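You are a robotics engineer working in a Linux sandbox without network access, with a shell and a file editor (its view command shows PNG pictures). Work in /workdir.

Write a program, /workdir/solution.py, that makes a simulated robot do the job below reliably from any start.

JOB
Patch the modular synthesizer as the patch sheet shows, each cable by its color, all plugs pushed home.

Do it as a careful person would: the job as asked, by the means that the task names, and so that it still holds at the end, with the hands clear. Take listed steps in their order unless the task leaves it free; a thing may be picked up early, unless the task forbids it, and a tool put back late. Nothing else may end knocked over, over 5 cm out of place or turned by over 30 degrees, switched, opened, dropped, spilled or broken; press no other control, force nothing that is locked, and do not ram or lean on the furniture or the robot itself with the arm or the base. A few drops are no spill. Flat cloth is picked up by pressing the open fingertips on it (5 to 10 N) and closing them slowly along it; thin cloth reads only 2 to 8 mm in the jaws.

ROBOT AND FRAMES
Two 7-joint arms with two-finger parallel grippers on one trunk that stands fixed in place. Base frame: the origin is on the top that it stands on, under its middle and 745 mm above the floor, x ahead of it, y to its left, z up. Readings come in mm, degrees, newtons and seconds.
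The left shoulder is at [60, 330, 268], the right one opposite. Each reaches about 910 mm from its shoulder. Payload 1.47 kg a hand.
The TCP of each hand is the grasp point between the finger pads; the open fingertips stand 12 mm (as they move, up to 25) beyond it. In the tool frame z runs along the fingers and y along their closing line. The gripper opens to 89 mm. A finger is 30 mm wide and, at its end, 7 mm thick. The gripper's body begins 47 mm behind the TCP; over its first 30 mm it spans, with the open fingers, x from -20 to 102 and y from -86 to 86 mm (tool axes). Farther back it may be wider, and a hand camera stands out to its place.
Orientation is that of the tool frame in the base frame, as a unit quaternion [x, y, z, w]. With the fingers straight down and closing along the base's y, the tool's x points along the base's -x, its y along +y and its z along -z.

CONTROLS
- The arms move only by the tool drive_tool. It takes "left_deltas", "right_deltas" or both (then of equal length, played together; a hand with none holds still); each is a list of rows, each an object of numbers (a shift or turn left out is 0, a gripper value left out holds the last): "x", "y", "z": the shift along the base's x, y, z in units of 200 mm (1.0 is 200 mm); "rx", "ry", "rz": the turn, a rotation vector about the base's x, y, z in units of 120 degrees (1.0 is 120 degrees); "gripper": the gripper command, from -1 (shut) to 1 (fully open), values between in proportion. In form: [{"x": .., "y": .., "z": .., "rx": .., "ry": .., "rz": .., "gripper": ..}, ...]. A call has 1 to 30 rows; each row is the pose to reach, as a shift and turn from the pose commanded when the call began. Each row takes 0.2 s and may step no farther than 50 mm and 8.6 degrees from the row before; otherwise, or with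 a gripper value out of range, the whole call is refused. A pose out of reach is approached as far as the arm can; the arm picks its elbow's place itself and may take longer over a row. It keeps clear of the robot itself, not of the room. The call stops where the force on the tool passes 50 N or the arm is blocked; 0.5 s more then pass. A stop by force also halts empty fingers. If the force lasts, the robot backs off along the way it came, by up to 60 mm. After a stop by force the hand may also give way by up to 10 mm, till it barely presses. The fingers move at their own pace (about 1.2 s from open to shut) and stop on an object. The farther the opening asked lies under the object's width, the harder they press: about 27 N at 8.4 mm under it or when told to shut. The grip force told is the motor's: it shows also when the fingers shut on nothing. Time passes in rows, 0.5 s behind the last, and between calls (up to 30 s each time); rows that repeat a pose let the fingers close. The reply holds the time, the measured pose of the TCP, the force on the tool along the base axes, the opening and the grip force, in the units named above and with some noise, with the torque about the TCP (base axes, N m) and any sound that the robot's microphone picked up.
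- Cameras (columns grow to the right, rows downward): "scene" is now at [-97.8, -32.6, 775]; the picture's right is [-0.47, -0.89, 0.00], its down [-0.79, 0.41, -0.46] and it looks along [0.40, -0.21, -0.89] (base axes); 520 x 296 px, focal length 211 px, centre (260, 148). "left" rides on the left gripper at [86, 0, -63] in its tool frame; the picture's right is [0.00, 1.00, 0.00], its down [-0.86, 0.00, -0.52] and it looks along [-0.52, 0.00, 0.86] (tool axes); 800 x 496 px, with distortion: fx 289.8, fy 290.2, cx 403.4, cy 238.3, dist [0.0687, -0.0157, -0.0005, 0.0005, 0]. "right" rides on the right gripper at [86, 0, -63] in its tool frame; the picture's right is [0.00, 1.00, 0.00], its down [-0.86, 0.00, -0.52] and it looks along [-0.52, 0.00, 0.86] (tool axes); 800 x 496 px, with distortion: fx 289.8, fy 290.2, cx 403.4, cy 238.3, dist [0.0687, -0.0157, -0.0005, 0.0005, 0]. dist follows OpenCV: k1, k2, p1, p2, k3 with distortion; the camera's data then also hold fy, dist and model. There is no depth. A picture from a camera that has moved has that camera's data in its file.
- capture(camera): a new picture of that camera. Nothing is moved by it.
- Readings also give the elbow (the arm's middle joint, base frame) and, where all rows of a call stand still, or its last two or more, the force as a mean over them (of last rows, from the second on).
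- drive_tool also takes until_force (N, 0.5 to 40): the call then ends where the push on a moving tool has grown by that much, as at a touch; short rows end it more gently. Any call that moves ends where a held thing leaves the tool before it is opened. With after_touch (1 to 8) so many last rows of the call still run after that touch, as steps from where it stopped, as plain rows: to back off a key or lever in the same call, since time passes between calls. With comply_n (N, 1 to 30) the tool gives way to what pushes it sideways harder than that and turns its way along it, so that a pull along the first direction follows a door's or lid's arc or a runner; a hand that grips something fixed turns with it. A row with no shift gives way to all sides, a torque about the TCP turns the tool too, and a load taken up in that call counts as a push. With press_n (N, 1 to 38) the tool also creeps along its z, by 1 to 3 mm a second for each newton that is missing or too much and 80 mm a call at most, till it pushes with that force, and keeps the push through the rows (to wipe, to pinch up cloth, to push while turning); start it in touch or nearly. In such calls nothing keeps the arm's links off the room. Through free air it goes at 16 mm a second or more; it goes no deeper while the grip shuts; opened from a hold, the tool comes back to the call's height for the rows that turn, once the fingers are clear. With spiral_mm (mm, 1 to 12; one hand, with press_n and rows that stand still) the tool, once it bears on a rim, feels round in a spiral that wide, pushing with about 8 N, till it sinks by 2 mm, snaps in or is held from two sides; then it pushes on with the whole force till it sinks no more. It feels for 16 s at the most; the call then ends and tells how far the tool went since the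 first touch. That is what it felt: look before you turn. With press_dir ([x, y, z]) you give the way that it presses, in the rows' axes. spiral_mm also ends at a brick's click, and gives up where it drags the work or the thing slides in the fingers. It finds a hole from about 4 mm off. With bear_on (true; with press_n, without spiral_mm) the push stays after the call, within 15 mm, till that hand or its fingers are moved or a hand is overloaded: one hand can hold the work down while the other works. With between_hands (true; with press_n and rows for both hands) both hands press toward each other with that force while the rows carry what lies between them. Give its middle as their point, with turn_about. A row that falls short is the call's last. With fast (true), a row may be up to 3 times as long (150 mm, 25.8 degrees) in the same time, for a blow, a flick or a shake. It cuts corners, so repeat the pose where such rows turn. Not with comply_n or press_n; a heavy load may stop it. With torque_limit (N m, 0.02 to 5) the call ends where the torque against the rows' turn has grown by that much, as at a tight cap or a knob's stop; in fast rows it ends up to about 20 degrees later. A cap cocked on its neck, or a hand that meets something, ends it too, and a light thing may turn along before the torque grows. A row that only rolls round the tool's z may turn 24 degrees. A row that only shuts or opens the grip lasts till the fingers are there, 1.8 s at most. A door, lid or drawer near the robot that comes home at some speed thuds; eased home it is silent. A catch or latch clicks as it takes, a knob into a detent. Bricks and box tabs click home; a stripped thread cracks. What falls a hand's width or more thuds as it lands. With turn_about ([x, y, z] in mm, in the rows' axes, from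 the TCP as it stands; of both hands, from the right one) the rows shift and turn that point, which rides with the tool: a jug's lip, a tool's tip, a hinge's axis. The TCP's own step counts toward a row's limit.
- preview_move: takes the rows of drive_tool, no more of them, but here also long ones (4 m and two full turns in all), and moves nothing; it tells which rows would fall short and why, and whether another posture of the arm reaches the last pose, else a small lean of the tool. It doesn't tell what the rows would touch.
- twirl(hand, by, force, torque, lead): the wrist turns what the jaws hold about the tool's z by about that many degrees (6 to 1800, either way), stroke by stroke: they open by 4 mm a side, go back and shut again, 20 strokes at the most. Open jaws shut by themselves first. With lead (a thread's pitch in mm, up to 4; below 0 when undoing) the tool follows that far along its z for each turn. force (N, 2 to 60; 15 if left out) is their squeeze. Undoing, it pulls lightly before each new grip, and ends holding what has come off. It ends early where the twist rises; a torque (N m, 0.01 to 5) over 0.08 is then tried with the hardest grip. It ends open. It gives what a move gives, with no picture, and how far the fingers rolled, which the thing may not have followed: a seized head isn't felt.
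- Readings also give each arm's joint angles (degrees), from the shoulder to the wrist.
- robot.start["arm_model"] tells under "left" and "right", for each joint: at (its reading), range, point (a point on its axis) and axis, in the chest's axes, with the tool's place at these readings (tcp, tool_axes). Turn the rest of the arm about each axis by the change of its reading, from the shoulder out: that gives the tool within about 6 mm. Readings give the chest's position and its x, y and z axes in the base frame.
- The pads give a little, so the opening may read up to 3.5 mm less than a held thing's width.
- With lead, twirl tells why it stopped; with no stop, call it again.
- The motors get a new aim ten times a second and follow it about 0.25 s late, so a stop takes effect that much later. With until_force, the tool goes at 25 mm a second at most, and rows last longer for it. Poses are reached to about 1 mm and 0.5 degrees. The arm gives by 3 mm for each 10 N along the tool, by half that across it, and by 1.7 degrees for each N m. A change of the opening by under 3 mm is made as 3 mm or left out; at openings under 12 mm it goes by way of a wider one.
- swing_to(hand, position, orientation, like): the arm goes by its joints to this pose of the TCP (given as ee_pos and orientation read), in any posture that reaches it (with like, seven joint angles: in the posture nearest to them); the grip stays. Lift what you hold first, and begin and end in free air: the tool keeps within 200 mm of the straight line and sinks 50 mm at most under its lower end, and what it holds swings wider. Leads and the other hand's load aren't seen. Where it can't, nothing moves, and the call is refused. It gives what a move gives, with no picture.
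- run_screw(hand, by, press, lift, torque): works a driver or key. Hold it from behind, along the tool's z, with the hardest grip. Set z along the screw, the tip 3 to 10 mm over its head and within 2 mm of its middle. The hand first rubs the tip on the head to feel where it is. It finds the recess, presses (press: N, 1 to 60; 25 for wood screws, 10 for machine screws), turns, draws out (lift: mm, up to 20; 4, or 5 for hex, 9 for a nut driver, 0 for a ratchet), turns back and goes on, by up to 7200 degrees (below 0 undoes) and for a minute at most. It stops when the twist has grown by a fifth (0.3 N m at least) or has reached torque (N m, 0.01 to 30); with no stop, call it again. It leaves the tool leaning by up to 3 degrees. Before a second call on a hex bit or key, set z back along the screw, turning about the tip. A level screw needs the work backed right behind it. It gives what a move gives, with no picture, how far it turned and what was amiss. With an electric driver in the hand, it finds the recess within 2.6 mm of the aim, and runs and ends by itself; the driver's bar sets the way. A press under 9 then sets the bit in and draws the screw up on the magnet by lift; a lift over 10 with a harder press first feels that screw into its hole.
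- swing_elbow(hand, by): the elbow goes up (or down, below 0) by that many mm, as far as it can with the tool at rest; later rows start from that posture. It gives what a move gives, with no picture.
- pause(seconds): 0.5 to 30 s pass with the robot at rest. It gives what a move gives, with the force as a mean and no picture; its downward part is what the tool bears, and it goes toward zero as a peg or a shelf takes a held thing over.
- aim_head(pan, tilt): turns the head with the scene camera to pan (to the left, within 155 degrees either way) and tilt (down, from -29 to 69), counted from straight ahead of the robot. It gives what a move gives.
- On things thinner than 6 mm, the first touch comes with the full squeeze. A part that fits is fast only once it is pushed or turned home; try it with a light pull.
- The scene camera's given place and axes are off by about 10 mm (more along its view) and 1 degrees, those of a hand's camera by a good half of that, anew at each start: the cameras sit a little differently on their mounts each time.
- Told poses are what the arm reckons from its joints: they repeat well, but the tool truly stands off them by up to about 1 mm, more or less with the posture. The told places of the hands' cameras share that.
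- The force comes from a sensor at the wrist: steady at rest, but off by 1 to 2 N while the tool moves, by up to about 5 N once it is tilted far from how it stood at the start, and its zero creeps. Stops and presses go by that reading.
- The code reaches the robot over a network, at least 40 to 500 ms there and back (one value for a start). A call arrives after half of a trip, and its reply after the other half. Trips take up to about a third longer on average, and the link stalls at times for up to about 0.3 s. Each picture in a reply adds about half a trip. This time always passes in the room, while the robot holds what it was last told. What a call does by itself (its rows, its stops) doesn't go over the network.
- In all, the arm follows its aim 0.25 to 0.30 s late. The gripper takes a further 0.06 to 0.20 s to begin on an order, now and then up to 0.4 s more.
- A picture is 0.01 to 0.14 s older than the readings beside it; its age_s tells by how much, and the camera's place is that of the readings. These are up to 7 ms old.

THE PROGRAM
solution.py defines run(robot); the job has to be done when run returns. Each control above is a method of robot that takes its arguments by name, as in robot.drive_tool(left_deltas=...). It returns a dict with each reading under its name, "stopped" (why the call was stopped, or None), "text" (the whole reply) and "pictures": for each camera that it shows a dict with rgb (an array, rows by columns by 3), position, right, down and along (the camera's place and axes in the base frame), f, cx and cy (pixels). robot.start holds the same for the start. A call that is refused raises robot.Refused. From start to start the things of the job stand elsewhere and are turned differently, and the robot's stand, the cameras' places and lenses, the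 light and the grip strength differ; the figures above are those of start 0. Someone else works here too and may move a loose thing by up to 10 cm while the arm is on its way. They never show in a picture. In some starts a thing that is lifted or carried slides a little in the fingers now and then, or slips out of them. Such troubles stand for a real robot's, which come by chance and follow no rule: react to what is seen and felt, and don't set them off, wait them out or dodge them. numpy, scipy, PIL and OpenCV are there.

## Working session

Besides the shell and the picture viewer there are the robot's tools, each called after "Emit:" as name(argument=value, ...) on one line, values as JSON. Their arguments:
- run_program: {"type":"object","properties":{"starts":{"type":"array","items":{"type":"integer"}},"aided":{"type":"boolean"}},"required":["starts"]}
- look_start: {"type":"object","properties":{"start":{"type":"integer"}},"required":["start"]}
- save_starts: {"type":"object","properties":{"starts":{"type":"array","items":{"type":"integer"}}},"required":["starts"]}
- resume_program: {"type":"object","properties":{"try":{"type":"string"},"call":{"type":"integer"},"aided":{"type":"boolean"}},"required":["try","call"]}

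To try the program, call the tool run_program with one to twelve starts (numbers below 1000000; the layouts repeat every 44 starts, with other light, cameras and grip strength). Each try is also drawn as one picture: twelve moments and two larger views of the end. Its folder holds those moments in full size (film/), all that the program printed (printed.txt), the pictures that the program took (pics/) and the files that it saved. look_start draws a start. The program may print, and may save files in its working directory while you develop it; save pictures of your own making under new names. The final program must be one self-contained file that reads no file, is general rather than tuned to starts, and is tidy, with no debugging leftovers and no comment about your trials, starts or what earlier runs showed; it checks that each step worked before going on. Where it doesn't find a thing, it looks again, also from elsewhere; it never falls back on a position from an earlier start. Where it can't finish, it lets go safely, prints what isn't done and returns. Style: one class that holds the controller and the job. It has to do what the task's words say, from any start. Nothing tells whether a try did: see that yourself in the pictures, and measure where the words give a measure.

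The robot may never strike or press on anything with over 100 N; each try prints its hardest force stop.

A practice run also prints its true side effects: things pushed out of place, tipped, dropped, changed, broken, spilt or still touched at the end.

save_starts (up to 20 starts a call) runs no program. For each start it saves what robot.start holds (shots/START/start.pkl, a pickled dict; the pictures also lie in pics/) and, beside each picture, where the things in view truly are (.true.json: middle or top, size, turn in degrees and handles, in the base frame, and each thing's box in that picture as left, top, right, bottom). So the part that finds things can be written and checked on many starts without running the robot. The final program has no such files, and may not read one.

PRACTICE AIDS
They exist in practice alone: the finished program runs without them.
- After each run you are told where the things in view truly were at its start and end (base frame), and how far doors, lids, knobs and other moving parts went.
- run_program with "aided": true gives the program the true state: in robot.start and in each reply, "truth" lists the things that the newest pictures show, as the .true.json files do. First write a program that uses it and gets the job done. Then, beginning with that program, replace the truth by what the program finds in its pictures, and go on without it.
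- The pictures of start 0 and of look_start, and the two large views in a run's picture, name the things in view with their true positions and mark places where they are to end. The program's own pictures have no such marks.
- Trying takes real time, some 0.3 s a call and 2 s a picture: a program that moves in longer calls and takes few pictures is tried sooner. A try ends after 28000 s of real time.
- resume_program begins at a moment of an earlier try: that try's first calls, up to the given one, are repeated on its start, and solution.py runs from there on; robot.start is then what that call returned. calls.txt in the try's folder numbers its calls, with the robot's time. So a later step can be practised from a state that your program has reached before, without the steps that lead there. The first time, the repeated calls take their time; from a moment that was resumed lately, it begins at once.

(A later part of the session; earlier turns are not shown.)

```bash
cd /workdir; sed -n 1,520p dev/core.py
```

```text
"""Patch a modular synthesizer as its patch sheet shows.

The left hand's camera reads the sheet; the right hand does the rest. It takes a plug
with the fingers leaning far over, so that the plug can be stood upright, lifts the cable
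till it hangs free, and lays the other plug down where that one can be taken in turn.
Both pins are first set lightly into their jacks, so that the first can be drawn out
again if the second is out of reach; then each plug is pushed home by its boot. At the
end every plug is looked at again, and loops that hang against the arm are lifted away.

Lengths are in mm, angles in degrees. A hand's pose is (x, y, z, yaw, tilt, roll): yaw
is the bearing of its camera side, and tilt leans the wrist toward that side. A plug is
given by the middle of its barrel's front face and by its axis toward the tip.
"""
from collections import Counter, namedtuple
from contextlib import suppress
from itertools import product
from types import SimpleNamespace

import cv2
import numpy as np
from scipy.ndimage import gaussian_filter
from scipy.optimize import least_squares
from scipy.spatial.transform import Rotation

UP = np.array([0.0, 0.0, 1.0])

# The panel, from the middle of its long row of jacks: x toward the knobs, y to the left.
JACK_NAMES = ("CLOCK GATE", "CLOCK RESET", "WOBBLE SINE", "WOBBLE SQUARE", "OSCILLATOR PITCH",
              "OSCILLATOR RAMP", "FILTER IN", "FILTER OUT", "ENVELOPE GATE", "ENVELOPE OUT",
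              "AMPLIFIER IN", "AMPLIFIER OUT", "OSCILLATOR PULSE", "FILTER SWEEP",
              "AMPLIFIER LEVEL")
JACKS = np.array([(176 - 32 * k) * 1j for k in range(12)] + [-44 + 32j, -44 - 32j, -44 - 160j])
KNOBS = 52 + 1j * np.arange(-160, 161, 64)
CASE_FRONT, CASE_BACK, CASE_SIDE, PANEL_SIDE = -80, 95, 204, 192
BOARD_FRONT, BOARD_BACK, BOARD_RIGHT, BOARD_LEFT = -102, 167, -367, 433
BOARD_Z, PANEL_Z, CHEEK_Z, KNOB_Z = 9.0, 54.8, 58.0, 67.0

# The middles of the areas in which the sheet and the panel are sought, and how far the sheet leans back.
SHEET_AREA, PANEL_AREA, SHEET_LEAN = (565, -220, 156), (260, -300, PANEL_Z), 30.0

# A plug and its cable.
PIN, BARREL, BOOT, RADIUS = 14.0, 26.0, 10.0, 5.0
PIN_RADIUS, CABLE = 1.75, 340.0
UNSEATED, FIRM_PUSH = 5.0, 41.0
# Per colour: lowest and highest hue, and the saturation at which it counts half.
COLOURS = {"red": (-17, 8, 0.42), "yellow": (42, 78, 0.5), "green": (105, 175, 0.35),
           "blue": (203, 238, 0.48), "pink": (-108, -17, 0.28)}

# The hand.
FULL_OPENING, PLUG_OPENING = 88.7, 19.0
PAD_HALF_WIDTH, PAD_END = 16.0, 25.0
WRIST_BACK, WRIST_ASIDE, WRIST_NEAREST = 247.0, 76.0, 150.0
TRAVEL_Z, HANG_Z = 185.0, 505.0
FOOT_RADIUS = 80.0

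# A grasp: the angle between the fingers and the plug, the TCP's way behind the barrel's
# front, by how much the closing jaws turn the plug, whether the camera is on the cable's
# side, and how far above the plug's underside the fingertips may come to rest.
Grasp = namedtuple("Grasp", "lean back skew flip spare", defaults=(0, False, 3.0))
PATCHING_GRASPS = ([Grasp(30, 30), Grasp(40, 29)]
                   + [Grasp(*how, skew) for how in ((30, 30), (40, 29)) for skew in (16, -16)]
                   + [Grasp(48, 26, skew) for skew in (0, 16, -16)])
CARRYING_GRASPS = [Grasp(lean, 14, 0, flip, spare) for lean, spare in ((90, 3), (70, 3), (110, 3), (90, 4))
                   for flip in (False, True)]


def unit(vector):
    return vector / np.linalg.norm(vector, axis=-1, keepdims=True)


def wrap(angle):
    return (angle + 180) % 360 - 180


def bearing(vector):
    return np.degrees(np.arctan2(vector[1], vector[0]))


def turn(yaw, tilt=0.0, roll=0.0):
    return Rotation.from_euler("ZYX", [yaw, tilt, roll], degrees=True).as_matrix()


def tool_axes(pose):
    return turn(*pose[3:]) * [1, -1, -1]


def make_pose(point, yaw, tilt):
    return np.array([*point, yaw, tilt, 0.0])


def raised(pose, by):
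    return pose + [0, 0, by, 0, 0, 0]


def drawn_back(pose, by):
    """The pose shifted level toward its camera's side."""
    return pose + [*(by * turn(pose[3])[:, 0]), 0, 0, 0]


def plane(origin, yaw=0.0, tilt=0.0):
    return SimpleNamespace(origin=np.array(origin, float), axes=turn(yaw, tilt), yaw=yaw)


def on_plane(frame, spots, height=0.0):
    """Points in space for spots (x + iy) of a plane."""
    spots = np.asarray(spots)
    local = np.stack([spots.real, spots.imag, np.full(spots.shape, height)], -1)
    return frame.origin + local @ frame.axes.T


def in_plane(frame, points):
    local = (points - frame.origin) @ frame.axes
    return local[..., 0] + 1j * local[..., 1]


def lattice(half_x, half_y, step):
    return (np.arange(-half_x, half_x + step / 2, step)[:, None]
            + 1j * np.arange(-half_y, half_y + step / 2, step))


def barrel_middle(plug):
    return plug.front - BARREL / 2 * plug.axis


def boot_end(plug):
    return plug.front - (BARREL + BOOT) * plug.axis


def pitch(plug):
    return np.degrees(np.arcsin(-plug.axis[2]))


def swung(plug, yaw, tilt=0.0):
    """The plug turned about the middle of its barrel."""
    axis = turn(bearing(plug.axis) + yaw, pitch(plug) + tilt)[:, 0]
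    return SimpleNamespace(**{**vars(plug), "front": barrel_middle(plug) + BARREL / 2 * axis, "axis": axis})


def reversed_ends(plug):
    """The front and axis of a plug that fills the same place the other way round."""
    return plug.front - 30 * plug.axis, -plug.axis


def underside(plug):
    """The height of the plug's lowest point."""
    return min(plug.front[2] + min(0, -BARREL * plug.axis[2]) - RADIUS * np.hypot(*plug.axis[:2]),
               plug.front[2] + PIN * plug.axis[2] - PIN_RADIUS)


def pad_reach(angle):
    """How far the pads reach from the TCP in a direction at that angle to the fingers."""
    return PAD_END * abs(np.cos(np.radians(angle))) + PAD_HALF_WIDTH * abs(np.sin(np.radians(angle)))


def drawn_round(way, side, floor):
    """How a plug ends up whose cable is laid out on that floor, that way and then to that side.

    Gives the shift from where its tip was set down to its barrel's middle, and its cable's way.
    """
    along, aside, twist = (11, 4, 8) if floor == PANEL_Z else (17, 25, 26)
    return way * (along + 1j * aside * side), way * np.exp(1j * np.radians(twist * side))


def hand_shell(opening):
    """Points on the outside of the gripper and its camera, in the tool frame."""
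    inner = opening / 2
    boxes = [(-16, 16, inner, inner + 7, -15, PAD_END), (-10, 10, inner, inner + 12, -15, 10),
             (-8, 8, inner, inner + 20, -25, -15), (-8, 8, inner, inner + 36, -35, -26),
             (-8, 8, inner, inner + 53, -60, -37), (-18, 30, 0, 52, -110, -50),
             (-38, 38, 0, 45, -200, -140), (-58, -18, 0, 15, -130, -85),
             (74, 96, 0, 20, -105, -71), (96, 112, 0, 20, -105, -88)]
    half = np.concatenate([
        np.stack(np.meshgrid(*[np.linspace(low, high, 2 + int((high - low) // 9))
                               for low, high in np.reshape(box, (3, 2))]), -1).reshape(-1, 3)
        for box in boxes])
    return np.concatenate([half, half * [1, -1, 1]])


def project(view, points):
    local = (points - view.place) @ view.axes
    depth = np.maximum(local[..., 2], 1e-3)
    x, y = local[..., 0] / depth, local[..., 1] / depth
    k1, k2, p1, p2, k3 = view.dist
    r = np.minimum(x * x + y * y, 3.0)
    gain = 1 + r * (k1 + r * (k2 + r * k3))
    xy = np.clip(x * y, -2, 2)
    bent = np.stack([x * gain + 2 * p1 * xy + p2 * (r + 2 * np.minimum(x * x, r)),
                     y * gain + 2 * p2 * xy + p1 * (r + 2 * np.minimum(y * y, r))], -1)
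    return np.clip(bent * view.focal + view.centre, -9999, 9999)


def sample(view, image, points):
    """The image's values at a 2-D array of points; NaN where they aren't in view."""
    return cv2.remap(image, project(view, points).astype(np.float32), None, cv2.INTER_LINEAR,
                     borderMode=cv2.BORDER_CONSTANT, borderValue=(np.nan,) * 3)


def balanced(view):
    """The picture without its colour cast."""
    return cv2.GaussianBlur(view.rgb / view.white.astype(np.float32), (0, 0), 0.6)


def hue_margin(hue, colour):
    """How far the hue lies within the colour's range."""
    low, high, _ = COLOURS[colour]
    return (high - low) / 2 - abs(wrap(hue - (low + high) / 2))


def stain(view, colour):
    """How much each pixel is of that colour (0 to 1); NaN behind the fingers."""
    if colour not in view.stains:
        hue, saturation, value = cv2.split(cv2.cvtColor(balanced(view), cv2.COLOR_RGB2HSV))
        glare = np.clip((view.rgb.max(2) - 238) / 14, 0, 1)
        share = (np.clip(0.5 + (hue_margin(hue, colour) + 9 * glare) / 4, 0, 1)
                 * np.clip(0.5 + (saturation - COLOURS[colour][2] * (1 - 0.28 * glare)) / 0.3, 0, 1)
                 * np.clip((saturation * value - 8) / 10, 0, 1))
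        strength = share * saturation * value
        share *= np.clip(2.2 * strength / (cv2.dilate(strength, np.ones((5, 5))) + 1e-3) - 0.55, 0, 1)
        view.stains[colour] = np.where(view.hidden, np.nan, share).astype(np.float32)
    return view.stains[colour]


def vividness(view, but=None):
    """Where the view shows any strong colour but the one given; NaN behind the fingers."""
    image = balanced(view)
    vivid = np.ptp(image, axis=2) / (image.max(2) + 30) > 0.27
    if but:
        vivid &= cv2.dilate(np.nan_to_num(stain(view, but)), np.ones((5, 5))) < 0.3
    return np.where(view.hidden, np.nan, vivid).astype(np.float32)


def peaks(score, spots, floor, apart):
    """The spots of the score's local maxima, between the lattice's points."""
    def between(before, here, after):
        return (before - after) / (2 * (before - 2 * here + after) - 1e-9)

    top = (score == cv2.dilate(score, np.ones((apart, apart)))) & (score > floor)
    step = (spots[1, 0] - spots[0, 0]).real
    return np.array([spots[i, j] + step * (between(*score[i - 1:i + 2, j])
                                           + 1j * between(*score[i, j - 1:j + 2]))
                     for i, j in np.argwhere(top[1:-1, 1:-1]) + 1], complex)


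def find_rings(view, frame, spots):
    """Empty jacks: flat rings with a dark hole."""
    step = (spots[1, 0] - spots[0, 0]).real
    radius = abs(lattice(8.0, 8.0, step))
    inside = (radius < 8.3).astype(np.float32)
    blur = np.clip(0.8 * np.linalg.norm(frame.origin - view.place) / view.focal[0], 0.35, 0.8)
    shapes = [inside] + [cv2.GaussianBlur((radius < r) * 1.0, (0, 0), blur / step) * inside
                         for r in (6.0, 2.1)]
    basis, upper = np.linalg.qr(np.reshape(shapes, (3, -1)).T)
    basis = (basis * np.sign(np.diag(upper))).T.reshape(3, *radius.shape).astype(np.float32)
    image = np.nan_to_num(sample(view, view.rgb.mean(2), on_plane(frame, spots)) - 100)
    level, ring, hole = (cv2.filter2D(image, -1, kernel) for kernel in basis)
    spread = abs(cv2.filter2D(image * image, -1, inside) - level ** 2) + 4 * inside.sum()
    explained = (ring ** 2 + hole ** 2) / spread * (hole < -0.1 * abs(ring))
    return peaks(explained, spots, 0.6, len(radius) // 2)


def find_dots(view, frame, spots):
    """The coloured dots of the sheet's diagram."""
    radius = abs(lattice(13.0, 13.0, (spots[1, 0] - spots[0, 0]).real))
    disc, around = radius < 6, (radius > 10) & (radius < 13)
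    saturation = np.ptp(view.rgb, axis=2) / (view.rgb.max(2) + 20)
    image = np.nan_to_num(sample(view, saturation, on_plane(frame, spots)))
    score = cv2.filter2D(image, -1, (disc / disc.sum() - around / around.sum()).astype(np.float32))
    return peaks(score, spots, 0.13, len(radius))


def match_layout(view, frame, marks, slack, within):
    """Lay the panel's pattern of jacks and stripes over marks seen in a plane.

    Its scale may be off by the slack, and its middle lies within that way of the origin.
    The layout is `gain * JACKS + shift`; `found` maps jacks to their marks.
    """
    first, second = np.triu_indices(len(marks), 1)
    one, other = np.nonzero(abs(JACKS[:, None] - JACKS) > 60)
    gain = (marks[first] - marks[second])[:, None] / (JACKS[one] - JACKS[other])
    shift = marks[first][:, None] - gain * JACKS[one]
    likely = (abs(np.log(abs(gain))) < slack) & (abs(np.angle(gain)) < 0.6) & (abs(shift) < within)
    gain, shift = gain[likely][:20000, None], shift[likely][:20000, None]
    if not len(gain):
        return None
    gaps = abs((gain * JACKS + shift)[..., None] - marks)
    hits = np.clip(1.5 - gaps.min(2) / 4, 0, 1).sum(1)
    seams = (np.arange(-60, 80, 20)[:, None] + 1j * np.arange(128, -129, -64)).ravel()
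    shade = np.log(view.rgb.mean(2) + 10)
    left, right = (sample(view, shade, on_plane(frame, gain * (seams + side) + shift))
                   for side in (7j, -7j))
    contrast = (right - left) * np.tile([2, -2, 2, -2, 2], 7)
    stripes = np.nan_to_num(np.clip(contrast, -1, 1)).mean(1)
    best = (hits + 8 * stripes).argmax()
    found = {k: marks[gap.argmin()] for k, gap in enumerate(gaps[best]) if gap.min() < 5}
    if len(found) < 4 or stripes[best] < 0.3:
        return None
    gain, shift = np.polyfit(JACKS[list(found)], list(found.values()), 1)
    return SimpleNamespace(gain=gain, shift=shift, found=found, frame=frame,
                           score=hits[best] + 8 * stripes[best])


def colour_cast(view, layout):
    """The colour of the light modules, which stands for white."""
    spots = lattice(12, 24, 4).ravel() + 26 + 1j * np.array([[96], [-32], [-160]])
    points = on_plane(layout.frame, layout.gain * spots + layout.shift)
    colours = sample(view, view.rgb, points).reshape(-1, 3)
    colours = colours[np.isfinite(colours).all(1)] + 1
    return np.median(colours / colours.mean(1, keepdims=True), 0)


def outline_gap(view, pixels, front, axis, with_cable):
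    """How far the pixels lie outside the plug's outline."""
    across = unit(np.cross(axis, front - view.place))
    angles = np.linspace(0, 2 * np.pi, 12, endpoint=False)[:, None]
    ring = np.cos(angles) * across + np.sin(angles) * np.cross(axis, across)
    parts = [((0, RADIUS), (BARREL, RADIUS)), ((BARREL, 4.0), (BARREL + BOOT, 2.7))]
    if with_cable:
        parts.append(((BARREL + BOOT, 2.0), (BARREL + BOOT + 12, 2.0)))
    gaps = []
    for part in parts:
        corners = project(view, np.concatenate([front - back * axis + r * ring for back, r in part]))
        hull = corners[cv2.convexHull(corners.astype(np.float32), returnPoints=False)[:, 0]]
        edges = np.roll(hull, -1, 0) - hull
        normals = edges[:, ::-1] * [1, -1] / (np.linalg.norm(edges, axis=1, keepdims=True) + 1e-9)
        gaps.append((pixels @ normals.T - (hull * normals).sum(1)).max(1))
    return np.min(gaps, 0)


def plug_window(view, colour, front, axis, margin):
    """The visible pixels on and round a plug, their stain, and the plug's visible share."""
    ends = project(view, np.array([front, front - (BARREL + BOOT) * axis]))
    scale = view.focal[0] / np.linalg.norm(front - view.place)
    reach = min((RADIUS + margin) * scale * 1.6, 80)
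    image = stain(view, colour)
    if (ends < 0).any() or (ends >= image.shape[::-1]).any():
        return None
    low = np.maximum(ends.min(0) - reach, 0).astype(int)
    high = np.minimum(ends.max(0) + reach, image.shape[::-1]).astype(int)
    pixels = np.stack(np.meshgrid(*map(np.arange, low, high)), -1).reshape(-1, 2)
    values = image[pixels[:, 1], pixels[:, 0]]
    gap = outline_gap(view, pixels, front, axis, False)
    behind = (pixels - ends[1]) @ unit(ends[1] - ends[0] + 1e-6) > 0
    keep = (gap < margin * scale) & np.isfinite(values) & ~(behind & (gap > 0))
    if keep[gap < 0].sum() < max(0.7 * (gap < 0).sum(), 20):
        return None
    return SimpleNamespace(view=view, pixels=pixels[keep], values=values[keep], gap=gap[keep])


def fit_plug(views, colour, front, axis, sigma, upward=UP):
    """Fit the plug's outline to its colour in the views.

    `sigma` tells how far it may be off: along, aside, upward, and its axis aside and upward.
    """
    aside = unit(np.cross(upward, axis))
    basis = np.array([axis, aside, np.cross(axis, aside)])

    def posed(change):
        return front + change[:3] @ basis, unit(axis + np.radians(change[3:]) @ basis[1:])

    def misfit(change, windows, softness):
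        gaps = [outline_gap(w.view, w.pixels, *posed(change), True) for w in windows]
        return np.concatenate([0.3 * (0.5 - 0.5 * np.tanh(gap / softness) - w.values)
                               for gap, w in zip(gaps, windows)] + [change / sigma])

    def windows_at(change, margin):
        return [w for view in views if (w := plug_window(view, colour, *posed(change), margin))]

    change = np.zeros(5)
    for margin, softness in ((9, 2.5), (4, 1.2)):
        change = change + least_squares(
            lambda step, *args: misfit(change + step - 1, *args), np.ones(5), diff_step=0.02,
            args=(windows_at(change, margin), softness), max_nfev=12, xtol=3e-3).x - 1
    parts = [(w.values[w.gap < -0.7], w.values[w.gap > 1]) for w in windows_at(change, 3.5)]
    qualities = [(inside.mean() - outside.mean()) / max(np.percentile(inside, 85), 0.6)
                 for inside, outside in parts if inside.size and outside.size]
    front, axis = posed(change)
    return SimpleNamespace(colour=colour, front=front, axis=axis, views=len(qualities),
                           quality=np.mean(qualities) if qualities else 0.0)


def settle(views, plug):
    """The plug as lying flat on what is under it, if the views agree with that."""
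    flat = swung(plug, 0, -pitch(plug))
    floor = PANEL_Z if flat.front[2] > 40 else BOARD_Z if flat.front[2] > 9.5 else 0
    if abs(pitch(plug)) > 14 or abs(flat.front[2] - RADIUS - floor) > 4:
        return plug
    flat.front[2] = floor + RADIUS
    flat = fit_plug(views, plug.colour, flat.front, flat.axis, [6, 6, 0.03, 10, 0.1])
    return flat if flat.quality > plug.quality - 0.04 else plug


def see_pin(views, front, axis, earlier):
    """Compare the pin of a plug that rides with the camera to the plug given, as of the last view.

    Its outline stays in place while the background changes. Gives how far it lies ahead and to
    the picture's right, and how far its tip leans toward the camera, which shows in its length;
    that is None if the tip isn't made out. Sideways it is sought near where earlier pins lay.
    """
    def edges(order):
        slopes = gaussian_filter(np.log(strips + 15), (0, 3, 2.5, 0), order)
        return np.minimum(np.linalg.norm(slopes, axis=3), 0.1)

    along, across = np.arange(-12, 30, 0.125), np.arange(-6, 6.1, 0.125)
    sight = unit(front - views[-1].place)
    slant = sight @ axis / np.linalg.norm(np.cross(sight, axis))
    points = front + along[:, None, None] * axis + np.outer(across, unit(np.cross(sight, axis)))
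    strips = np.nan_to_num([sample(views[-1], view.rgb / view.white, points) for view in views])
    chroma = np.ptp(strips, axis=3) / (strips.max(3) + 8)
    ends, flanks = edges((0, 1, 0, 0)), edges((0, 0, 1, 0))
    shaft = (np.sqrt(np.roll(flanks, 13, 2) * np.roll(flanks, -13, 2)) * (chroma < 0.55)).mean(0)
    likely = np.exp(-((across - np.median(earlier)) / 3) ** 2) if earlier else 1
    k = np.argmax(shaft[(along > 5) & (along < 12)].mean(0) * likely * (abs(across) < 2.9))
    fading = gaussian_filter(np.median(chroma[..., k - 5:k + 6].mean(2), 0), 4, order=1)
    ahead = along[np.argmin(fading * (abs(along - RADIUS * slant) < 9))] - RADIUS * slant
    cap = ends[..., k - 4:k + 5].mean(2) - 0.7 * np.minimum(ends[..., k - 24], ends[..., k + 24])
    cap *= (cap > 0) & (gaussian_filter((chroma[..., k] > 0.55) * 1.0, (0, 6)) < 0.05)
    ending = np.correlate(shaft[:, k], np.repeat([0, 1, 0, -1, 0], [8, 22, 14, 22, 15]) / 22, "same")
    leans = np.degrees((along - ahead - PIN - 0.1) / (RADIUS + PIN * slant + 2.3))
    score = (cap.mean(0) + ending) * (abs(leans) < 25)
    return ahead, across[k], leans[score.argmax()] if score.max() > 0.04 else None


def plug_guesses(views, colour, middle):
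    """Where the views agree on something of a lying plug's colour and shape; best first."""
    spots, patch = lattice(210, 330, 1.5), lattice(30, 30, 1.5)
    kernels = []
    for yaw in range(0, 360, 15):
        local = patch * np.exp(-1j * np.radians(yaw))
        back, aside = 14 - local.real, abs(local.imag)
        radius = np.interp(back, [-1, 0, BARREL, BARREL + 1, BARREL + BOOT, 42], [0, 5, 5, 4, 2.5, 2])
        inside = (aside < radius) & (back < 42)
        around = ~inside & (aside < radius + 5) & (back > -7) & (back < BARREL + BOOT)
        kernels.append((yaw, (inside / inside.sum() - around / around.sum()).astype(np.float32)))
    guesses = []
    for height in (RADIUS, BOARD_Z + RADIUS, 25, 36, 48, PANEL_Z + RADIUS):
        level = plane([*middle[:2], height])
        layers = np.array([sample(view, stain(view, colour), on_plane(level, spots)) for view in views])
        seen = np.isfinite(layers).sum(0)
        image = (np.nansum(layers, 0) / np.maximum(seen, 2)).astype(np.float32)
        scores = np.array([cv2.filter2D(image, -1, kernel) for _, kernel in kernels])
        score = scores.max(0)
        for i, j in np.argwhere((score == cv2.dilate(score, np.ones((7, 7)))) & (score > 0.36)):
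            axis = turn(kernels[scores[:, i, j].argmax()][0])[:, 0]
            guesses.append((score[i, j], on_plane(level, spots[i, j]) + 14 * axis, axis))
    return [guess[1:] for guess in sorted(guesses, key=lambda guess: -guess[0])]


class Patcher:
    """Drives the robot through the job. A step that goes wrong raises RuntimeError."""

    def __init__(self, robot):
        self.robot = robot
        self.reading = robot.start
        self.yaw = {"left": -180.0, "right": -180.0}
        self.shoulder = (np.array(robot.start["chest position"])
                         + robot.start["arm_model"]["right"]["point"][0])
        self.mount = {"left": np.zeros(6), "right": np.zeros(6)}
        self.white = {"left": np.ones(3), "right": np.ones(3)}
        self.shell = hand_shell(PLUG_OPENING)
        self.sheet = None
        self.panel = None
        self.patch = {}
        self.plugged = {}
        self.snapped = set()
        self.home = set()
        self.vain_pushes = Counter()
        self.balks = Counter()
        self.rakes = Counter()
        self.last_seen = {}
        self.rests = {}
        self.missed = []
        self.poor_stations = []
        self.held = None
        self.off_centre = []

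    # ---- the arms

    def pose(self, hand="right"):
        axes = Rotation.from_quat(self.reading[hand + "_orientation"]).as_matrix()
        angles = Rotation.from_matrix(axes * [1, -1, -1]).as_euler("ZYX", degrees=True)
        angles[0] = self.yaw[hand] + wrap(angles[0] - self.yaw[hand])
        return np.array([*self.reading[hand + "_ee_pos"], *angles])

    def force(self):
        return np.array(self.reading["right_contact_force"])

    def drive(self, rows, hand="right", **options):
        self.reading = self.robot.drive_tool(**{hand + "_deltas": rows}, **options)
        return self.reading

    def rows(self, poses, hand="right"):
        here = self.pose(hand)
        rows, twist = [], np.zeros(3)
        for pose in poses:
            short = Rotation.from_matrix(tool_axes(pose) @ tool_axes(here).T).as_rotvec(degrees=True)
            twist = min(short, short - 360 * unit(short + 1e-9), key=lambda way: np.linalg.norm(way - twist))
            values = np.concatenate([(pose[:3] - here[:3]) / 200, twist / 120])
            rows.append(dict(zip(("x", "y", "z", "rx", "ry", "rz"), values.tolist())))
        return rows

    def path(self, goals, stride, sweep, hand="right"):
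        poses = [self.pose(hand)]
        for goal in goals:
            way = goal - poses[-1]
            count = max(np.linalg.norm(way[:3]) / stride, np.linalg.norm(way[3:]) / sweep, 1)
            poses += list(np.linspace(poses[-1], goal, int(np.ceil(count)) + 1)[1:])
        return poses[1:]

    def move(self, *goals, hand="right", stride=40.0, tolerance=4.0, **options):
        """Go through the poses in free air and make sure of having arrived."""
        poses = self.path(goals, stride, 7.5, hand)
        for first in range(0, len(poses), 22):
            leg = poses[first:first + 22]
            start = self.pose(hand)
            stopped = self.drive(self.rows(leg, hand), hand, **options)["stopped"]
            reached = self.reading[hand + "_ee_pos"]
            passed = [start, *leg] if stopped else leg[-1:]
            self.yaw[hand] = min(passed, key=lambda pose: np.linalg.norm(pose[:3] - reached))[3]
            miss = abs(self.pose(hand) - leg[-1]).max()
            if stopped or miss > (tolerance if leg[-1] is poses[-1] else 6):
```

```bash
cd /workdir; sed -n 520,1010p dev/core.py
```

```text
            if stopped or miss > (tolerance if leg[-1] is poses[-1] else 6):
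                raise RuntimeError(f"the {hand} hand didn't get there ({stopped or 'out of reach'})")

    def feel(self, goal, force, stride=2.0):
        """Go toward the pose till something is touched; tell whether it was."""
        rows = self.rows(self.path([goal], stride, 7.5))
        return bool(self.drive(rows[:30], until_force=force)["stopped"])

    def nudge(self, shift):
        return self.drive(self.rows([self.pose() + [*shift, 0, 0, 0]]))

    def grip(self, opening, hand="right"):
        self.drive([{"gripper": 2 * opening / FULL_OPENING - 1}], hand)

    def reachable(self, *goals):
        reply = self.robot.preview_move(right_deltas=self.rows(self.path(goals, 400, 60)))
        return "fall short" not in reply["text"]

    def wound(self, pose):
        """The pose with its yaw in the wrist's range; None if the arm can hardly take it."""
        wrist = pose[:3] - WRIST_BACK * tool_axes(pose)[:, 2] - self.shoulder
        twist = wrap(pose[3] - bearing(wrist))
        folded = np.hypot(np.hypot(*wrist[:2]) - WRIST_ASIDE, wrist[2]) < WRIST_NEAREST
        if folded or abs(twist) > 172:
            return None
        return make_pose(pose[:3], bearing(wrist) + twist, pose[4])

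    def route(self, goal):
        """Poses that lead up, over the synthesizer with the hand upright, and down to the goal."""
        here = self.pose()
        above_here, above_goal = (make_pose([*pose[:2], max(pose[2], TRAVEL_Z)], *pose[3:5])
                                  for pose in (here, goal))
        if abs(goal[3] - here[3]) < 50 and abs(goal[4] - here[4]) < 50:
            return [above_here, above_goal, goal]
        upright = []
        for pose, share in ((here, 0.3), (goal, 0.7)):
            x, y = here[:2] + share * (goal[:2] - here[:2])
            upright.append(make_pose([max(x, self.shoulder[0] + 205), y, max(goal[2], 230)], pose[3], 0))
        return [above_here, *upright, above_goal, goal]

    def travel(self, goal, **options):
        self.move(*self.route(goal), **options)

    def unwind(self):
        """Bring the arm back to its plain posture, if it can, once the upper arm has turned far round."""
        joints, pose = self.reading["right_joint angles"], self.pose()
        if abs(joints[2]) > 80:
            heading = bearing(pose[:3] - self.shoulder)
            with suppress(self.robot.Refused):
                self.reading = self.robot.swing_to(
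                    hand="right", position=self.reading["right_ee_pos"],
                    orientation=self.reading["right_orientation"],
                    like=[heading, -15, 0, joints[3], 0, joints[5], heading - pose[3]])

    # ---- the cameras

    def look(self, hand="right"):
        picture = self.robot.capture(camera=hand)["pictures"][hand]
        axes = np.column_stack([picture["right"], picture["down"], picture["along"]])
        view = SimpleNamespace(
            rgb=picture["rgb"].astype(np.float32), white=self.white[hand], stains={},
            told=(np.array(picture["position"], float), Rotation.from_matrix(axes).as_matrix()),
            focal=np.array([picture["f"], picture.get("fy", picture["f"])]),
            centre=np.array([picture["cx"], picture["cy"]]), dist=picture.get("dist", np.zeros(5)))
        self.place_camera(view, self.mount[hand])
        view.hidden = self.finger_mask(view, hand)
        return view

    @staticmethod
    def place_camera(view, mount):
        place, axes = view.told
        view.place = place + axes @ mount[:3]
        view.axes = axes @ Rotation.from_rotvec(mount[3:], degrees=True).as_matrix()

    def finger_mask(self, view, hand):
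        pose, opening = self.pose(hand), self.reading[hand + "_opening"]
        inner, end = opening / 2 + 0.5, PAD_END + 1 - 12 * (opening / FULL_OPENING) ** 2
        outline = np.array([(x, inner + aside, z) for x in (-PAD_HALF_WIDTH, PAD_HALF_WIDTH)
                            for aside, z in ((0, end), (10, end), (0, -45), (55, -45))])
        mask = np.zeros(view.rgb.shape[:2], np.uint8)
        for side in (1, -1):
            corners = project(view, pose[:3] + (outline * [1, side, 1]) @ tool_axes(pose).T)
            cv2.fillConvexPoly(mask, cv2.convexHull(np.round(corners).astype(np.int32)), 1)
        return mask > 0

    # ---- finding things

    def read_sheet(self):
        """Read the patch from the sheet's diagram, till two views of it agree."""
        self.move(make_pose([*self.pose("left")[:2], 380], -180, 0), hand="left")
        readings = []
        for x, y, tilt in ((300, -130, 25), (320, -220, 25), (330, -40, 25), (270, -200, 15),
                           (260, 20, 15), (350, -150, 32)):
            self.move(make_pose([x, y, 380], -180, tilt), hand="left", tolerance=40)
            patch = self.read_diagram(self.look("left"))
            if patch and patch in readings:
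                self.patch = patch
                break
            readings.append(patch)
        self.move(make_pose([330, 400, 400], -100, 0), hand="left", tolerance=40)
        if not self.patch:
            raise RuntimeError("the patch sheet can't be read")

    def read_diagram(self, view):
        layouts = []
        for yaw in range(-24, 25, 6):
            frame = plane(SHEET_AREA, yaw, SHEET_LEAN - 90)
            marks = find_dots(view, frame, lattice(140, 460, 1.0))
            layouts.append(match_layout(view, frame, marks, 0.3, 400))
        if not any(layouts):
            return None
        layout = max(filter(None, layouts), key=lambda layout: layout.score)
        view.white = colour_cast(view, layout)
        spots = [layout.found.get(k, layout.gain * jack + layout.shift) for k, jack in enumerate(JACKS)]
        discs = on_plane(layout.frame, np.array(spots)[:, None] + lattice(3, 3, 1.5).ravel())
        dots = sample(view, np.where(view.hidden[..., None], np.nan, balanced(view)), discs).mean(1)
        patch = {}
        for jack, (hue, saturation, _) in enumerate(cv2.cvtColor(dots[None], cv2.COLOR_RGB2HSV)[0]):
            if saturation > 0.3:
                patch.setdefault(max(COLOURS, key=lambda colour: hue_margin(hue, colour)), []).append(jack)
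        if not np.isfinite(dots).all() or any(len(jacks) != 2 for jacks in patch.values()):
            return None
        middle = view.place + (on_plane(layout.frame, layout.shift) - view.place) / abs(layout.gain)
        self.sheet = plane(middle, layout.frame.yaw)
        return patch

    def sight_panel(self, view):
        """The panel's layout in the view; once known, it is sought less than two modules away."""
        frame, within = (self.panel, 112) if self.panel else (plane(PANEL_AREA), 400)
        return match_layout(view, frame, find_rings(view, frame, lattice(190, 210 + within / 2, 0.5)),
                            0.15, within)

    def calibrate(self):
        """Find the panel and, from its jacks seen from three sides, how the camera sits."""
        self.panel = None
        for x, y, yaw in ((275, -400, -90), (300, -300, 0), (280, -520, -90), (300, -150, 0)):
            self.travel(make_pose([x, y, 230], yaw, 0))
            view = self.look()
            layout = self.sight_panel(view)
            if layout and len(layout.found) >= 8:
                break
        else:
            raise RuntimeError("the synthesizer isn't found")
        self.panel = plane(on_plane(layout.frame, layout.shift), np.angle(layout.gain, True))
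        self.white["right"] = view.white = colour_cast(view, layout)
        sightings = [(view, layout)]
        for spot, z, yaw, tilt in ((25 - 60j, 135, -85, 0), (20, 130, 0, 30), (40, 150, 0, 5),
                                   (25 + 60j, 135, 85, 0)):
            point = [max(on_plane(self.panel, spot)[0], 285), on_plane(self.panel, spot)[1], z]
            self.move(make_pose(point, yaw, tilt), tolerance=20)
            view = self.look()
            sightings.append((view, self.sight_panel(view)))
        sightings = [(view, list(layout.found),
                      project(view, on_plane(layout.frame, list(layout.found.values()))))
                     for view, layout in sightings if layout and len(layout.found) >= 6]

        def misfit(guess):
            errors = [guess[4:7] / 7, guess[7:] / 0.6, [(guess[2] - PANEL_Z) / 0.4]]
            for view, jacks, pixels in sightings:
                self.place_camera(view, guess[4:])
                seen = project(view, on_plane(plane(guess[:3], guess[3]), JACKS[jacks]))
                errors.append((seen - pixels).ravel() / 0.5)
            return np.concatenate(errors)

        fit = least_squares(misfit, [*self.panel.origin, self.panel.yaw, *np.zeros(6)], loss="soft_l1")
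        if len(sightings) < 3 or np.median(abs(fit.fun)) > 2.5:
            raise RuntimeError("the views of the synthesizer disagree")
        self.panel, self.mount["right"] = plane(fit.x[:3], fit.x[3]), fit.x[4:]

    def track_panel(self, view):
        """Follow the synthesizer, should it have been moved; tell whether it was."""
        layout = self.sight_panel(view)
        if not layout or len(layout.found) < 5 or layout.score < 11:
            return False
        marks = on_plane(layout.frame, list(layout.found.values()))
        moved = np.median(abs(in_plane(self.panel, marks) - JACKS[list(layout.found)])) > 4
        if moved:
            self.panel = plane(on_plane(self.panel, layout.shift),
                               self.panel.yaw + np.angle(layout.gain, True))
        return moved

    def review(self, views, colour, jack):
        """End the step if the views show the plug to have come out of the jack, or to have stayed in it."""
        frame = plane(on_plane(self.panel, JACKS[jack]), self.panel.yaw)
        barrel = frame.origin + np.arange(10, 26, 2)[None, :, None] * UP
        shares = np.array([sample(view, stain(view, colour), barrel).mean() for view in views])
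        shares = shares[np.isfinite(shares)]
        if len(shares) < 2:
            return
        if jack in self.plugged and shares.max() < 0.15:
            if any((abs(find_rings(view, frame, lattice(14, 14, 0.5))) < 3).any() for view in views):
                self.note_empty(jack)
                raise RuntimeError(f"the {colour} plug has come out of {JACK_NAMES[jack]}")
        elif jack not in self.plugged and shares.min() > 0.5:
            plug = self.fit_standing(views, colour, jack)
            if plug.views >= 2 and plug.quality > 0.75:
                self.plugged[jack] = colour
                raise RuntimeError(f"a {colour} plug has stayed in {JACK_NAMES[jack]}")

    def fit_standing(self, views, colour, jack):
        return fit_plug(views, colour, on_plane(self.panel, JACKS[jack], 2.0), -UP, [5, 2, 0.3, 1, 1],
                        upward=self.panel.axes[:, 0])

    def note_empty(self, jack):
        del self.plugged[jack]
        self.snapped.discard(jack)
        self.home.discard(jack)

    def vantage(self, aside, z, out=0.0):
        x, y, _ = on_plane(self.panel, 40 + 1j * aside)
        return make_pose([max(x, 280) + out, y, z], 0, 0)

    def look_from(self, poses):
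        """Views from the poses, beginning at the nearer end, with the fingers out of the way."""
        if abs(poses[-1][1] - self.pose()[1]) < abs(poses[0][1] - self.pose()[1]):
            poses = poses[::-1]
        views = []
        for pose in poses:
            self.travel(pose, tolerance=15)
            if self.reading["right_opening"] < FULL_OPENING - 10:
                self.grip(FULL_OPENING)
            self.unwind()
            views.append(self.look())
        self.track_panel(min(views, key=lambda view: abs(view.place[1] - self.panel.origin[1])))
        for colour, jacks in self.patch.items():
            for jack in jacks:
                self.review(views, colour, jack)
        return views

    def overview(self):
        """Look over the whole board and note roughly where along it each colour lies."""
        views = self.look_from([self.vantage(aside, 270) for aside in (-250, 0, 270)])
        spots = lattice(130, 520, 3.0) + 30
        points = on_plane(plane([*self.panel.origin[:2], 25], self.panel.yaw), spots)
        for colour in self.patch:
            thin = [cv2.morphologyEx(np.nan_to_num(sample(view, stain(view, colour), points)),
                                     cv2.MORPH_TOPHAT, np.ones((7, 7))) > 0.5 for view in views]
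            along = np.convolve(np.sum(thin, (0, 1)), np.hanning(41), "same")
            self.last_seen[colour] = spots[0, along.argmax()].imag
        return views

    def find_plugs(self, colour, search):
        """Yield the colour's loose plugs, place by place, first where it was last seen."""
        first = self.last_seen[colour]
        others = sorted(range(-330, 421, 150), key=lambda aside: abs(aside - first))
        for aside in [first] + others[:search]:
            aside = np.clip(aside, -370, 370)
            middle = self.vantage(aside, 200, -35 if abs(aside) > 200 else 45)
            views = self.look_from([self.vantage(aside - 65, 185), middle, self.vantage(aside + 65, 185)])
            yield self.pick_out(views, colour)

    def pick_out(self, views, colour):
        """The loose plugs of the colour that the views show; best first."""
        def in_line(middle, other):
            return any(np.linalg.norm(np.cross(unit(other - view.place), middle - other)) < 7
                       for view in views)

        taken = [on_plane(self.panel, JACKS[jack], height) for jack, other in self.plugged.items()
                 for height in (8, 18, 28) if other == colour]
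        fits, tried = [], []
        for front, axis in plug_guesses(views, colour, self.pose()[:3]):
            if len(tried) < 10 and all(np.linalg.norm(front - other) > 8 for other in tried):
                tried.append(front)
                plug = fit_plug(views, colour, front, axis, [10, 10, 15, 20, 25])
                fits.append(plug)
                if plug.quality > 0.6:
                    fits.append(fit_plug(views, colour, *reversed_ends(plug), [10, 10, 15, 20, 25]))
        plugs = []
        for plug in sorted(fits, key=lambda plug: -plug.quality - 0.05 * plug.views):
            middle = barrel_middle(plug)
            known = any(in_line(middle, other) or np.linalg.norm(middle - other) < 12 for other in taken)
            if plug.views >= 2 and plug.quality > 0.75 and not known:
                plugs.append(settle(views, plug))
                taken += [plug.front - back * plug.axis for back in (4, 13, 22, 31)]
        return plugs[:2]

    def cables_at_foot(self):
        """Per colour, the points of its cable in front of the right arm's foot, by four of five views."""
        x, y, _ = self.shoulder
        views = self.look_from([make_pose([x + 180, y + 60 * np.sign(yaw), 220], yaw, 0)
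                                for yaw in range(-90, 91, 45)])
        spots = lattice(80, 150, 2.0).ravel()
        points = np.array([on_plane(plane([x + 110, y, z]), spots) for z in range(20, 170, 2)])
        in_air = points[..., 2] > self.ground(points, 6, [])
        return {colour: points[in_air & (sum(sample(view, stain(view, colour), points) > 0.3
                                             for view in views) >= 4)] for colour in self.patch}

    # ---- planning

    def ground(self, points, margin, standing):
        """The height of what is under the points, grown by the margin, with plugs in those jacks."""
        spots = in_plane(self.panel, points)
        x, y = spots.real, abs(spots.imag)
        case = (x > CASE_FRONT - margin) & (x < CASE_BACK + margin) & (y < CASE_SIDE + margin)
        height = np.where(case, np.where(y > PANEL_SIDE - margin, CHEEK_Z, PANEL_Z), BOARD_Z)
        height[abs(spots[..., None] - KNOBS).min(-1) < 11 + margin] = KNOB_Z + 2
        for jack in standing:
            gap = abs(spots - JACKS[jack]) - margin
            height[gap < RADIUS] = PANEL_Z + UNSEATED + BARREL
            height[gap < 3] = PANEL_Z + UNSEATED + BARREL + BOOT + 4
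        height[np.hypot(points[..., 0] - 20, points[..., 1]) < 85 + margin] = np.inf
        spots = in_plane(self.sheet, points)
        slope = self.sheet.origin[2] + (spots.real + 25) / np.tan(np.radians(SHEET_LEAN))
        return np.maximum(height, np.where(abs(spots.imag) < 240, np.minimum(slope, 290), 0))

    def is_clear(self, pose, margin, floor, standing):
        """Whether the hand fits there; its fingertips may touch what lies below the floor."""
        points = pose[:3] + self.shell @ tool_axes(pose).T
        ground = self.ground(points, margin, standing)
        return ((points[:, 2] > ground) | (ground < floor)).all()

    def grasp_pose(self, plug, grasp, also=()):
        """The pose in which the pads reach round the plug; None if the hand can't get there."""
        plug = swung(plug, grasp.skew)
        tilt = grasp.lean - 90 + pitch(plug)
        across = turn(bearing(plug.axis), pitch(plug))[:, 2]
        point = plug.front - grasp.back * plug.axis + (pad_reach(90 - grasp.lean) - 8) * across
        point[2] = max(point[2], underside(plug) + pad_reach(tilt))
        pose = self.wound(make_pose(point, bearing(plug.axis) + 180 * grasp.flip,
                                    -tilt if grasp.flip else tilt))
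        if pose is None or tilt < -64:
            return None
        floor = max(underside(plug), BOARD_Z) + grasp.spare
        return pose if self.is_clear(pose, 3, floor, [*self.plugged, *also]) else None

    def choose(self, plugs, grasps):
        """A plug and a grasp for it that the arm can make and that hasn't failed twice."""
        def misses(plug):
            return sum(np.linalg.norm(plug.front - front) < 12 for front in self.missed)

        for allowed in (0, 1):
            for grasp in grasps:
                for plug in plugs:
                    pose = self.grasp_pose(plug, grasp) if misses(plug) == allowed else None
                    if pose is not None and self.reachable(*self.route(pose)):
                        return plug, grasp
        return None

    def lying(self, station):
        """The plug as it comes to lie at the station: the cable draws it round toward the jack."""
        shift, way = drawn_round(station.way, np.sign(station.span), station.floor)
        middle = np.array([*on_plane(self.panel, station.tip + shift)[:2], station.floor + RADIUS])
        axis = -turn(self.panel.yaw + np.angle(way, True))[:, 0]
        return SimpleNamespace(front=middle + BARREL / 2 * axis, axis=axis)

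    def stations(self, views, colour, jacks):
        """Places for the cable's loose plug while the other is in one of the jacks; best first.

        The plug's tip is set down at a spot, and the cable is laid from there in a U that
        starts out in the given way and spans the distance to the jack.
        """
        def room_at(free, shift, way):
            room = np.minimum(cv2.distanceTransform(free.astype(np.uint8), cv2.DIST_L2, 5), 99) * step
            places = (shift + np.array([-22, 0, 22, 45]) * way) / step
            return np.min([np.roll(room, (-round(place.real), -round(place.imag)), (0, 1))
                           for place in places], 0)[::3, ::2].ravel()

        step = 3.0
        spots = lattice(150, 450, step) + 30
        tips = spots[::3, ::2].ravel()
        on_board = ((spots.real > BOARD_FRONT) & (spots.real < BOARD_BACK)
                    & (spots.imag > BOARD_RIGHT) & (spots.imag < BOARD_LEFT))
        colours = [vividness(view, colour) for view in views]
        options = []
        for floor in (BOARD_Z, PANEL_Z):
            points = on_plane(plane([*self.panel.origin[:2], floor + 2], self.panel.yaw), spots)
            level = (self.ground(points, 0, [*self.plugged, *jacks]) == floor) & on_board
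            clutter = np.fmin.reduce([sample(view, image, points) for view, image in zip(views, colours)])
            for way, side in product((1 + 0j, -1 + 0j), (1, -1)):
                to_edge = room_at(level, *drawn_round(way, side, floor))
                to_clutter = room_at(~(level & (clutter > 0.5)), *drawn_round(way, side, floor))
                for jack in jacks:
                    reach = (JACKS[jack] - tips) / way
                    cost = (2 * np.maximum(26 - to_edge, 0) + 2.5 * np.maximum(50 - to_clutter, 0)
                            + 0.6 * np.maximum(abs(side * reach.imag - 145) - 20, 0)
                            + 0.4 * np.maximum(abs(reach.real - 45) - 35, 0) + 30 * (way.real < 0)
                            + sum(0.7 * np.maximum(30 - abs(tips - poor), 0) for poor in self.poor_stations))
                    good = (to_edge > 12) & (abs(side * reach.imag - 170) < 70)
                    options += [SimpleNamespace(tip=tips[k], way=way, span=reach[k].imag, floor=floor,
                                                jack=jack, cost=cost[k]) for k in np.flatnonzero(good)]
        return sorted(options, key=lambda station: station.cost)

    def laying_poses(self, station, offset):
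        """The hand's way while it lays the cable, whose lower tip hangs at that offset."""
        touch = station.floor - offset[2]
        legs = ((0, HANG_Z), (0, touch + 25), (0, touch), (140, touch - 155),
                (140 + 1j * (station.span - 45 * np.sign(station.span)), max(station.floor + 145, TRAVEL_Z)))
        return [make_pose([*(on_plane(self.panel, station.tip + leg * station.way) - offset)[:2], z],
                          self.panel.yaw, 0) for leg, z in legs]

    def plan_station(self, views, colour, jacks):
        """The best station at which the plug can be taken even if it comes to lie a little off."""
        def risk(station):
            poses = self.laying_poses(station, np.array([-50, 0, -370]))
            if not all(self.is_clear(pose, 10, 0, self.plugged) for pose in poses):
                return np.inf
            plug = self.lying(station)
            strays = [swung(plug, yaw) for yaw in (0, 0, 12, -12, 24, -24)]
            strays += [SimpleNamespace(front=plug.front + [x, y, 0], axis=plug.axis)
                       for x, y in ((12, 0), (-12, 0), (0, 14), (0, -14), (0, 26), (0, -26))]
            ranks = [next((rank for rank, grasp in enumerate(PATCHING_GRASPS)
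                           if self.grasp_pose(stray, grasp, [station.jack]) is not None), 30)
                     for stray in strays]
            return 0.7 * sum(ranks)

        best, tried = SimpleNamespace(tip=None, cost=300), []
        for station in self.stations(views, colour, jacks):
            if station.cost > best.cost or len(tried) > 150:
                break
            if all(abs(station.tip - other.tip) > 10 or station.jack != other.jack for other in tried):
                tried.append(station)
                station.cost += risk(station)
                best = min(best, station, key=lambda option: option.cost)
        return best

    def bringing(self, point, pose):
        """The pose shifted so that a point between the pads, not the TCP, comes to its place.

        The middle between the pads is taken to be where the camera has shown the held pins.
        """
        shift = tool_axes(pose) @ (point + np.array([0, np.median(self.off_centre or 0), 0]))
        return pose - [*shift, 0, 0, 0]

    def upright_pose(self, point, yaw):
        """The pose that holds the plug upright with its barrel's front at the point."""
        tilt = np.degrees(np.arctan2(self.held.axis[0], self.held.axis[2]))
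        return self.bringing(self.held.front, make_pose(point, yaw, tilt))

    def clear_pose(self, jack, pose_at, lead=0.0):
        """Of the poses for working at the jack, given by their yaw, one clear of the other plugs.

        The hand comes in from its camera's side over the lead. After a balk it comes another way.
        """
        others = set(self.plugged) - {jack}
        clear = []
        for margin, yaw in product((5, 2, -2), self.panel.yaw + np.array([0, 15, -15, 30, -30, 45, -45])):
            pose = pose_at(yaw)
            if yaw not in clear and self.wound(pose) is not None and all(
                    self.is_clear(drawn_back(pose, way), margin, PANEL_Z + 1, others)
                    for way in {0, lead / 2, lead}):
                clear.append(yaw)
        return pose_at(clear[self.balks[jack] % len(clear)] if clear else self.panel.yaw)

    # ---- handling

    def take(self, plug, grasp):
        """Look at the plug from close by, lower the fingertips round it and shut them."""
        self.missed.append(plug.front)
        self.rests.pop(plug.colour, None)
        self.grip(PLUG_OPENING + 13)
        self.travel(raised(self.grasp_pose(plug, grasp), 35))
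        view = self.look()
        seen, reversal = (fit_plug([view], plug.colour, *ends, [6, 6, 0.03, 10, 0.1])
                          for ends in ((plug.front, plug.axis), reversed_ends(plug)))
        if seen.quality < max(0.6, reversal.quality):
            raise RuntimeError(f"the {plug.colour} plug isn't as it seemed")
        if self.grasp_pose(seen, grasp) is None and np.linalg.norm(seen.front - plug.front) < 2:
            seen = plug
        pose = self.grasp_pose(seen, grasp)
        if pose is None:
            raise RuntimeError(f"the {plug.colour} plug has moved out of reach")
        seen = swung(seen, grasp.skew)
        self.grip(PLUG_OPENING + abs(grasp.skew) / 3)
        self.move(raised(pose, 22), raised(pose, 11))
        if self.feel(raised(pose, -4), 3.0, stride=1.5):
            surplus = self.pose()[2] - pad_reach(pose[4]) - underside(seen)
            if self.pose()[2] - pose[2] > grasp.spare + 0.5:
                raise RuntimeError(f"something lies beside the {plug.colour} plug")
            if abs(surplus) < 2.5:
                seen.front[2] += surplus
            self.nudge(0.7 * UP)
        self.grip(0)
        self.note_held(plug.colour, seen.front, seen.axis)
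        self.move(raised(self.pose(), 30), stride=10)
        self.check_hold()
        self.missed.pop()

    def note_held(self, colour, front, axis):
        """Note the plug that the fingers have just shut on, in the tool frame."""
        pose = self.pose()
        front, axis = (np.array([front - pose[:3], axis]) @ tool_axes(pose)) * [1, 0, 1]
        self.held = SimpleNamespace(colour=colour, front=front, axis=unit(axis), as_taken=(front, unit(axis)))
        self.check_hold()

    def check_hold(self):
        if not 8 < self.reading["right_opening"] < 11.5:
            raise RuntimeError(f"the {self.held.colour} plug isn't in the fingers")

    def see_held(self, views, after_miss):
        """Note how the views, of which the last is the hand's present one, show the plug to be held.
```

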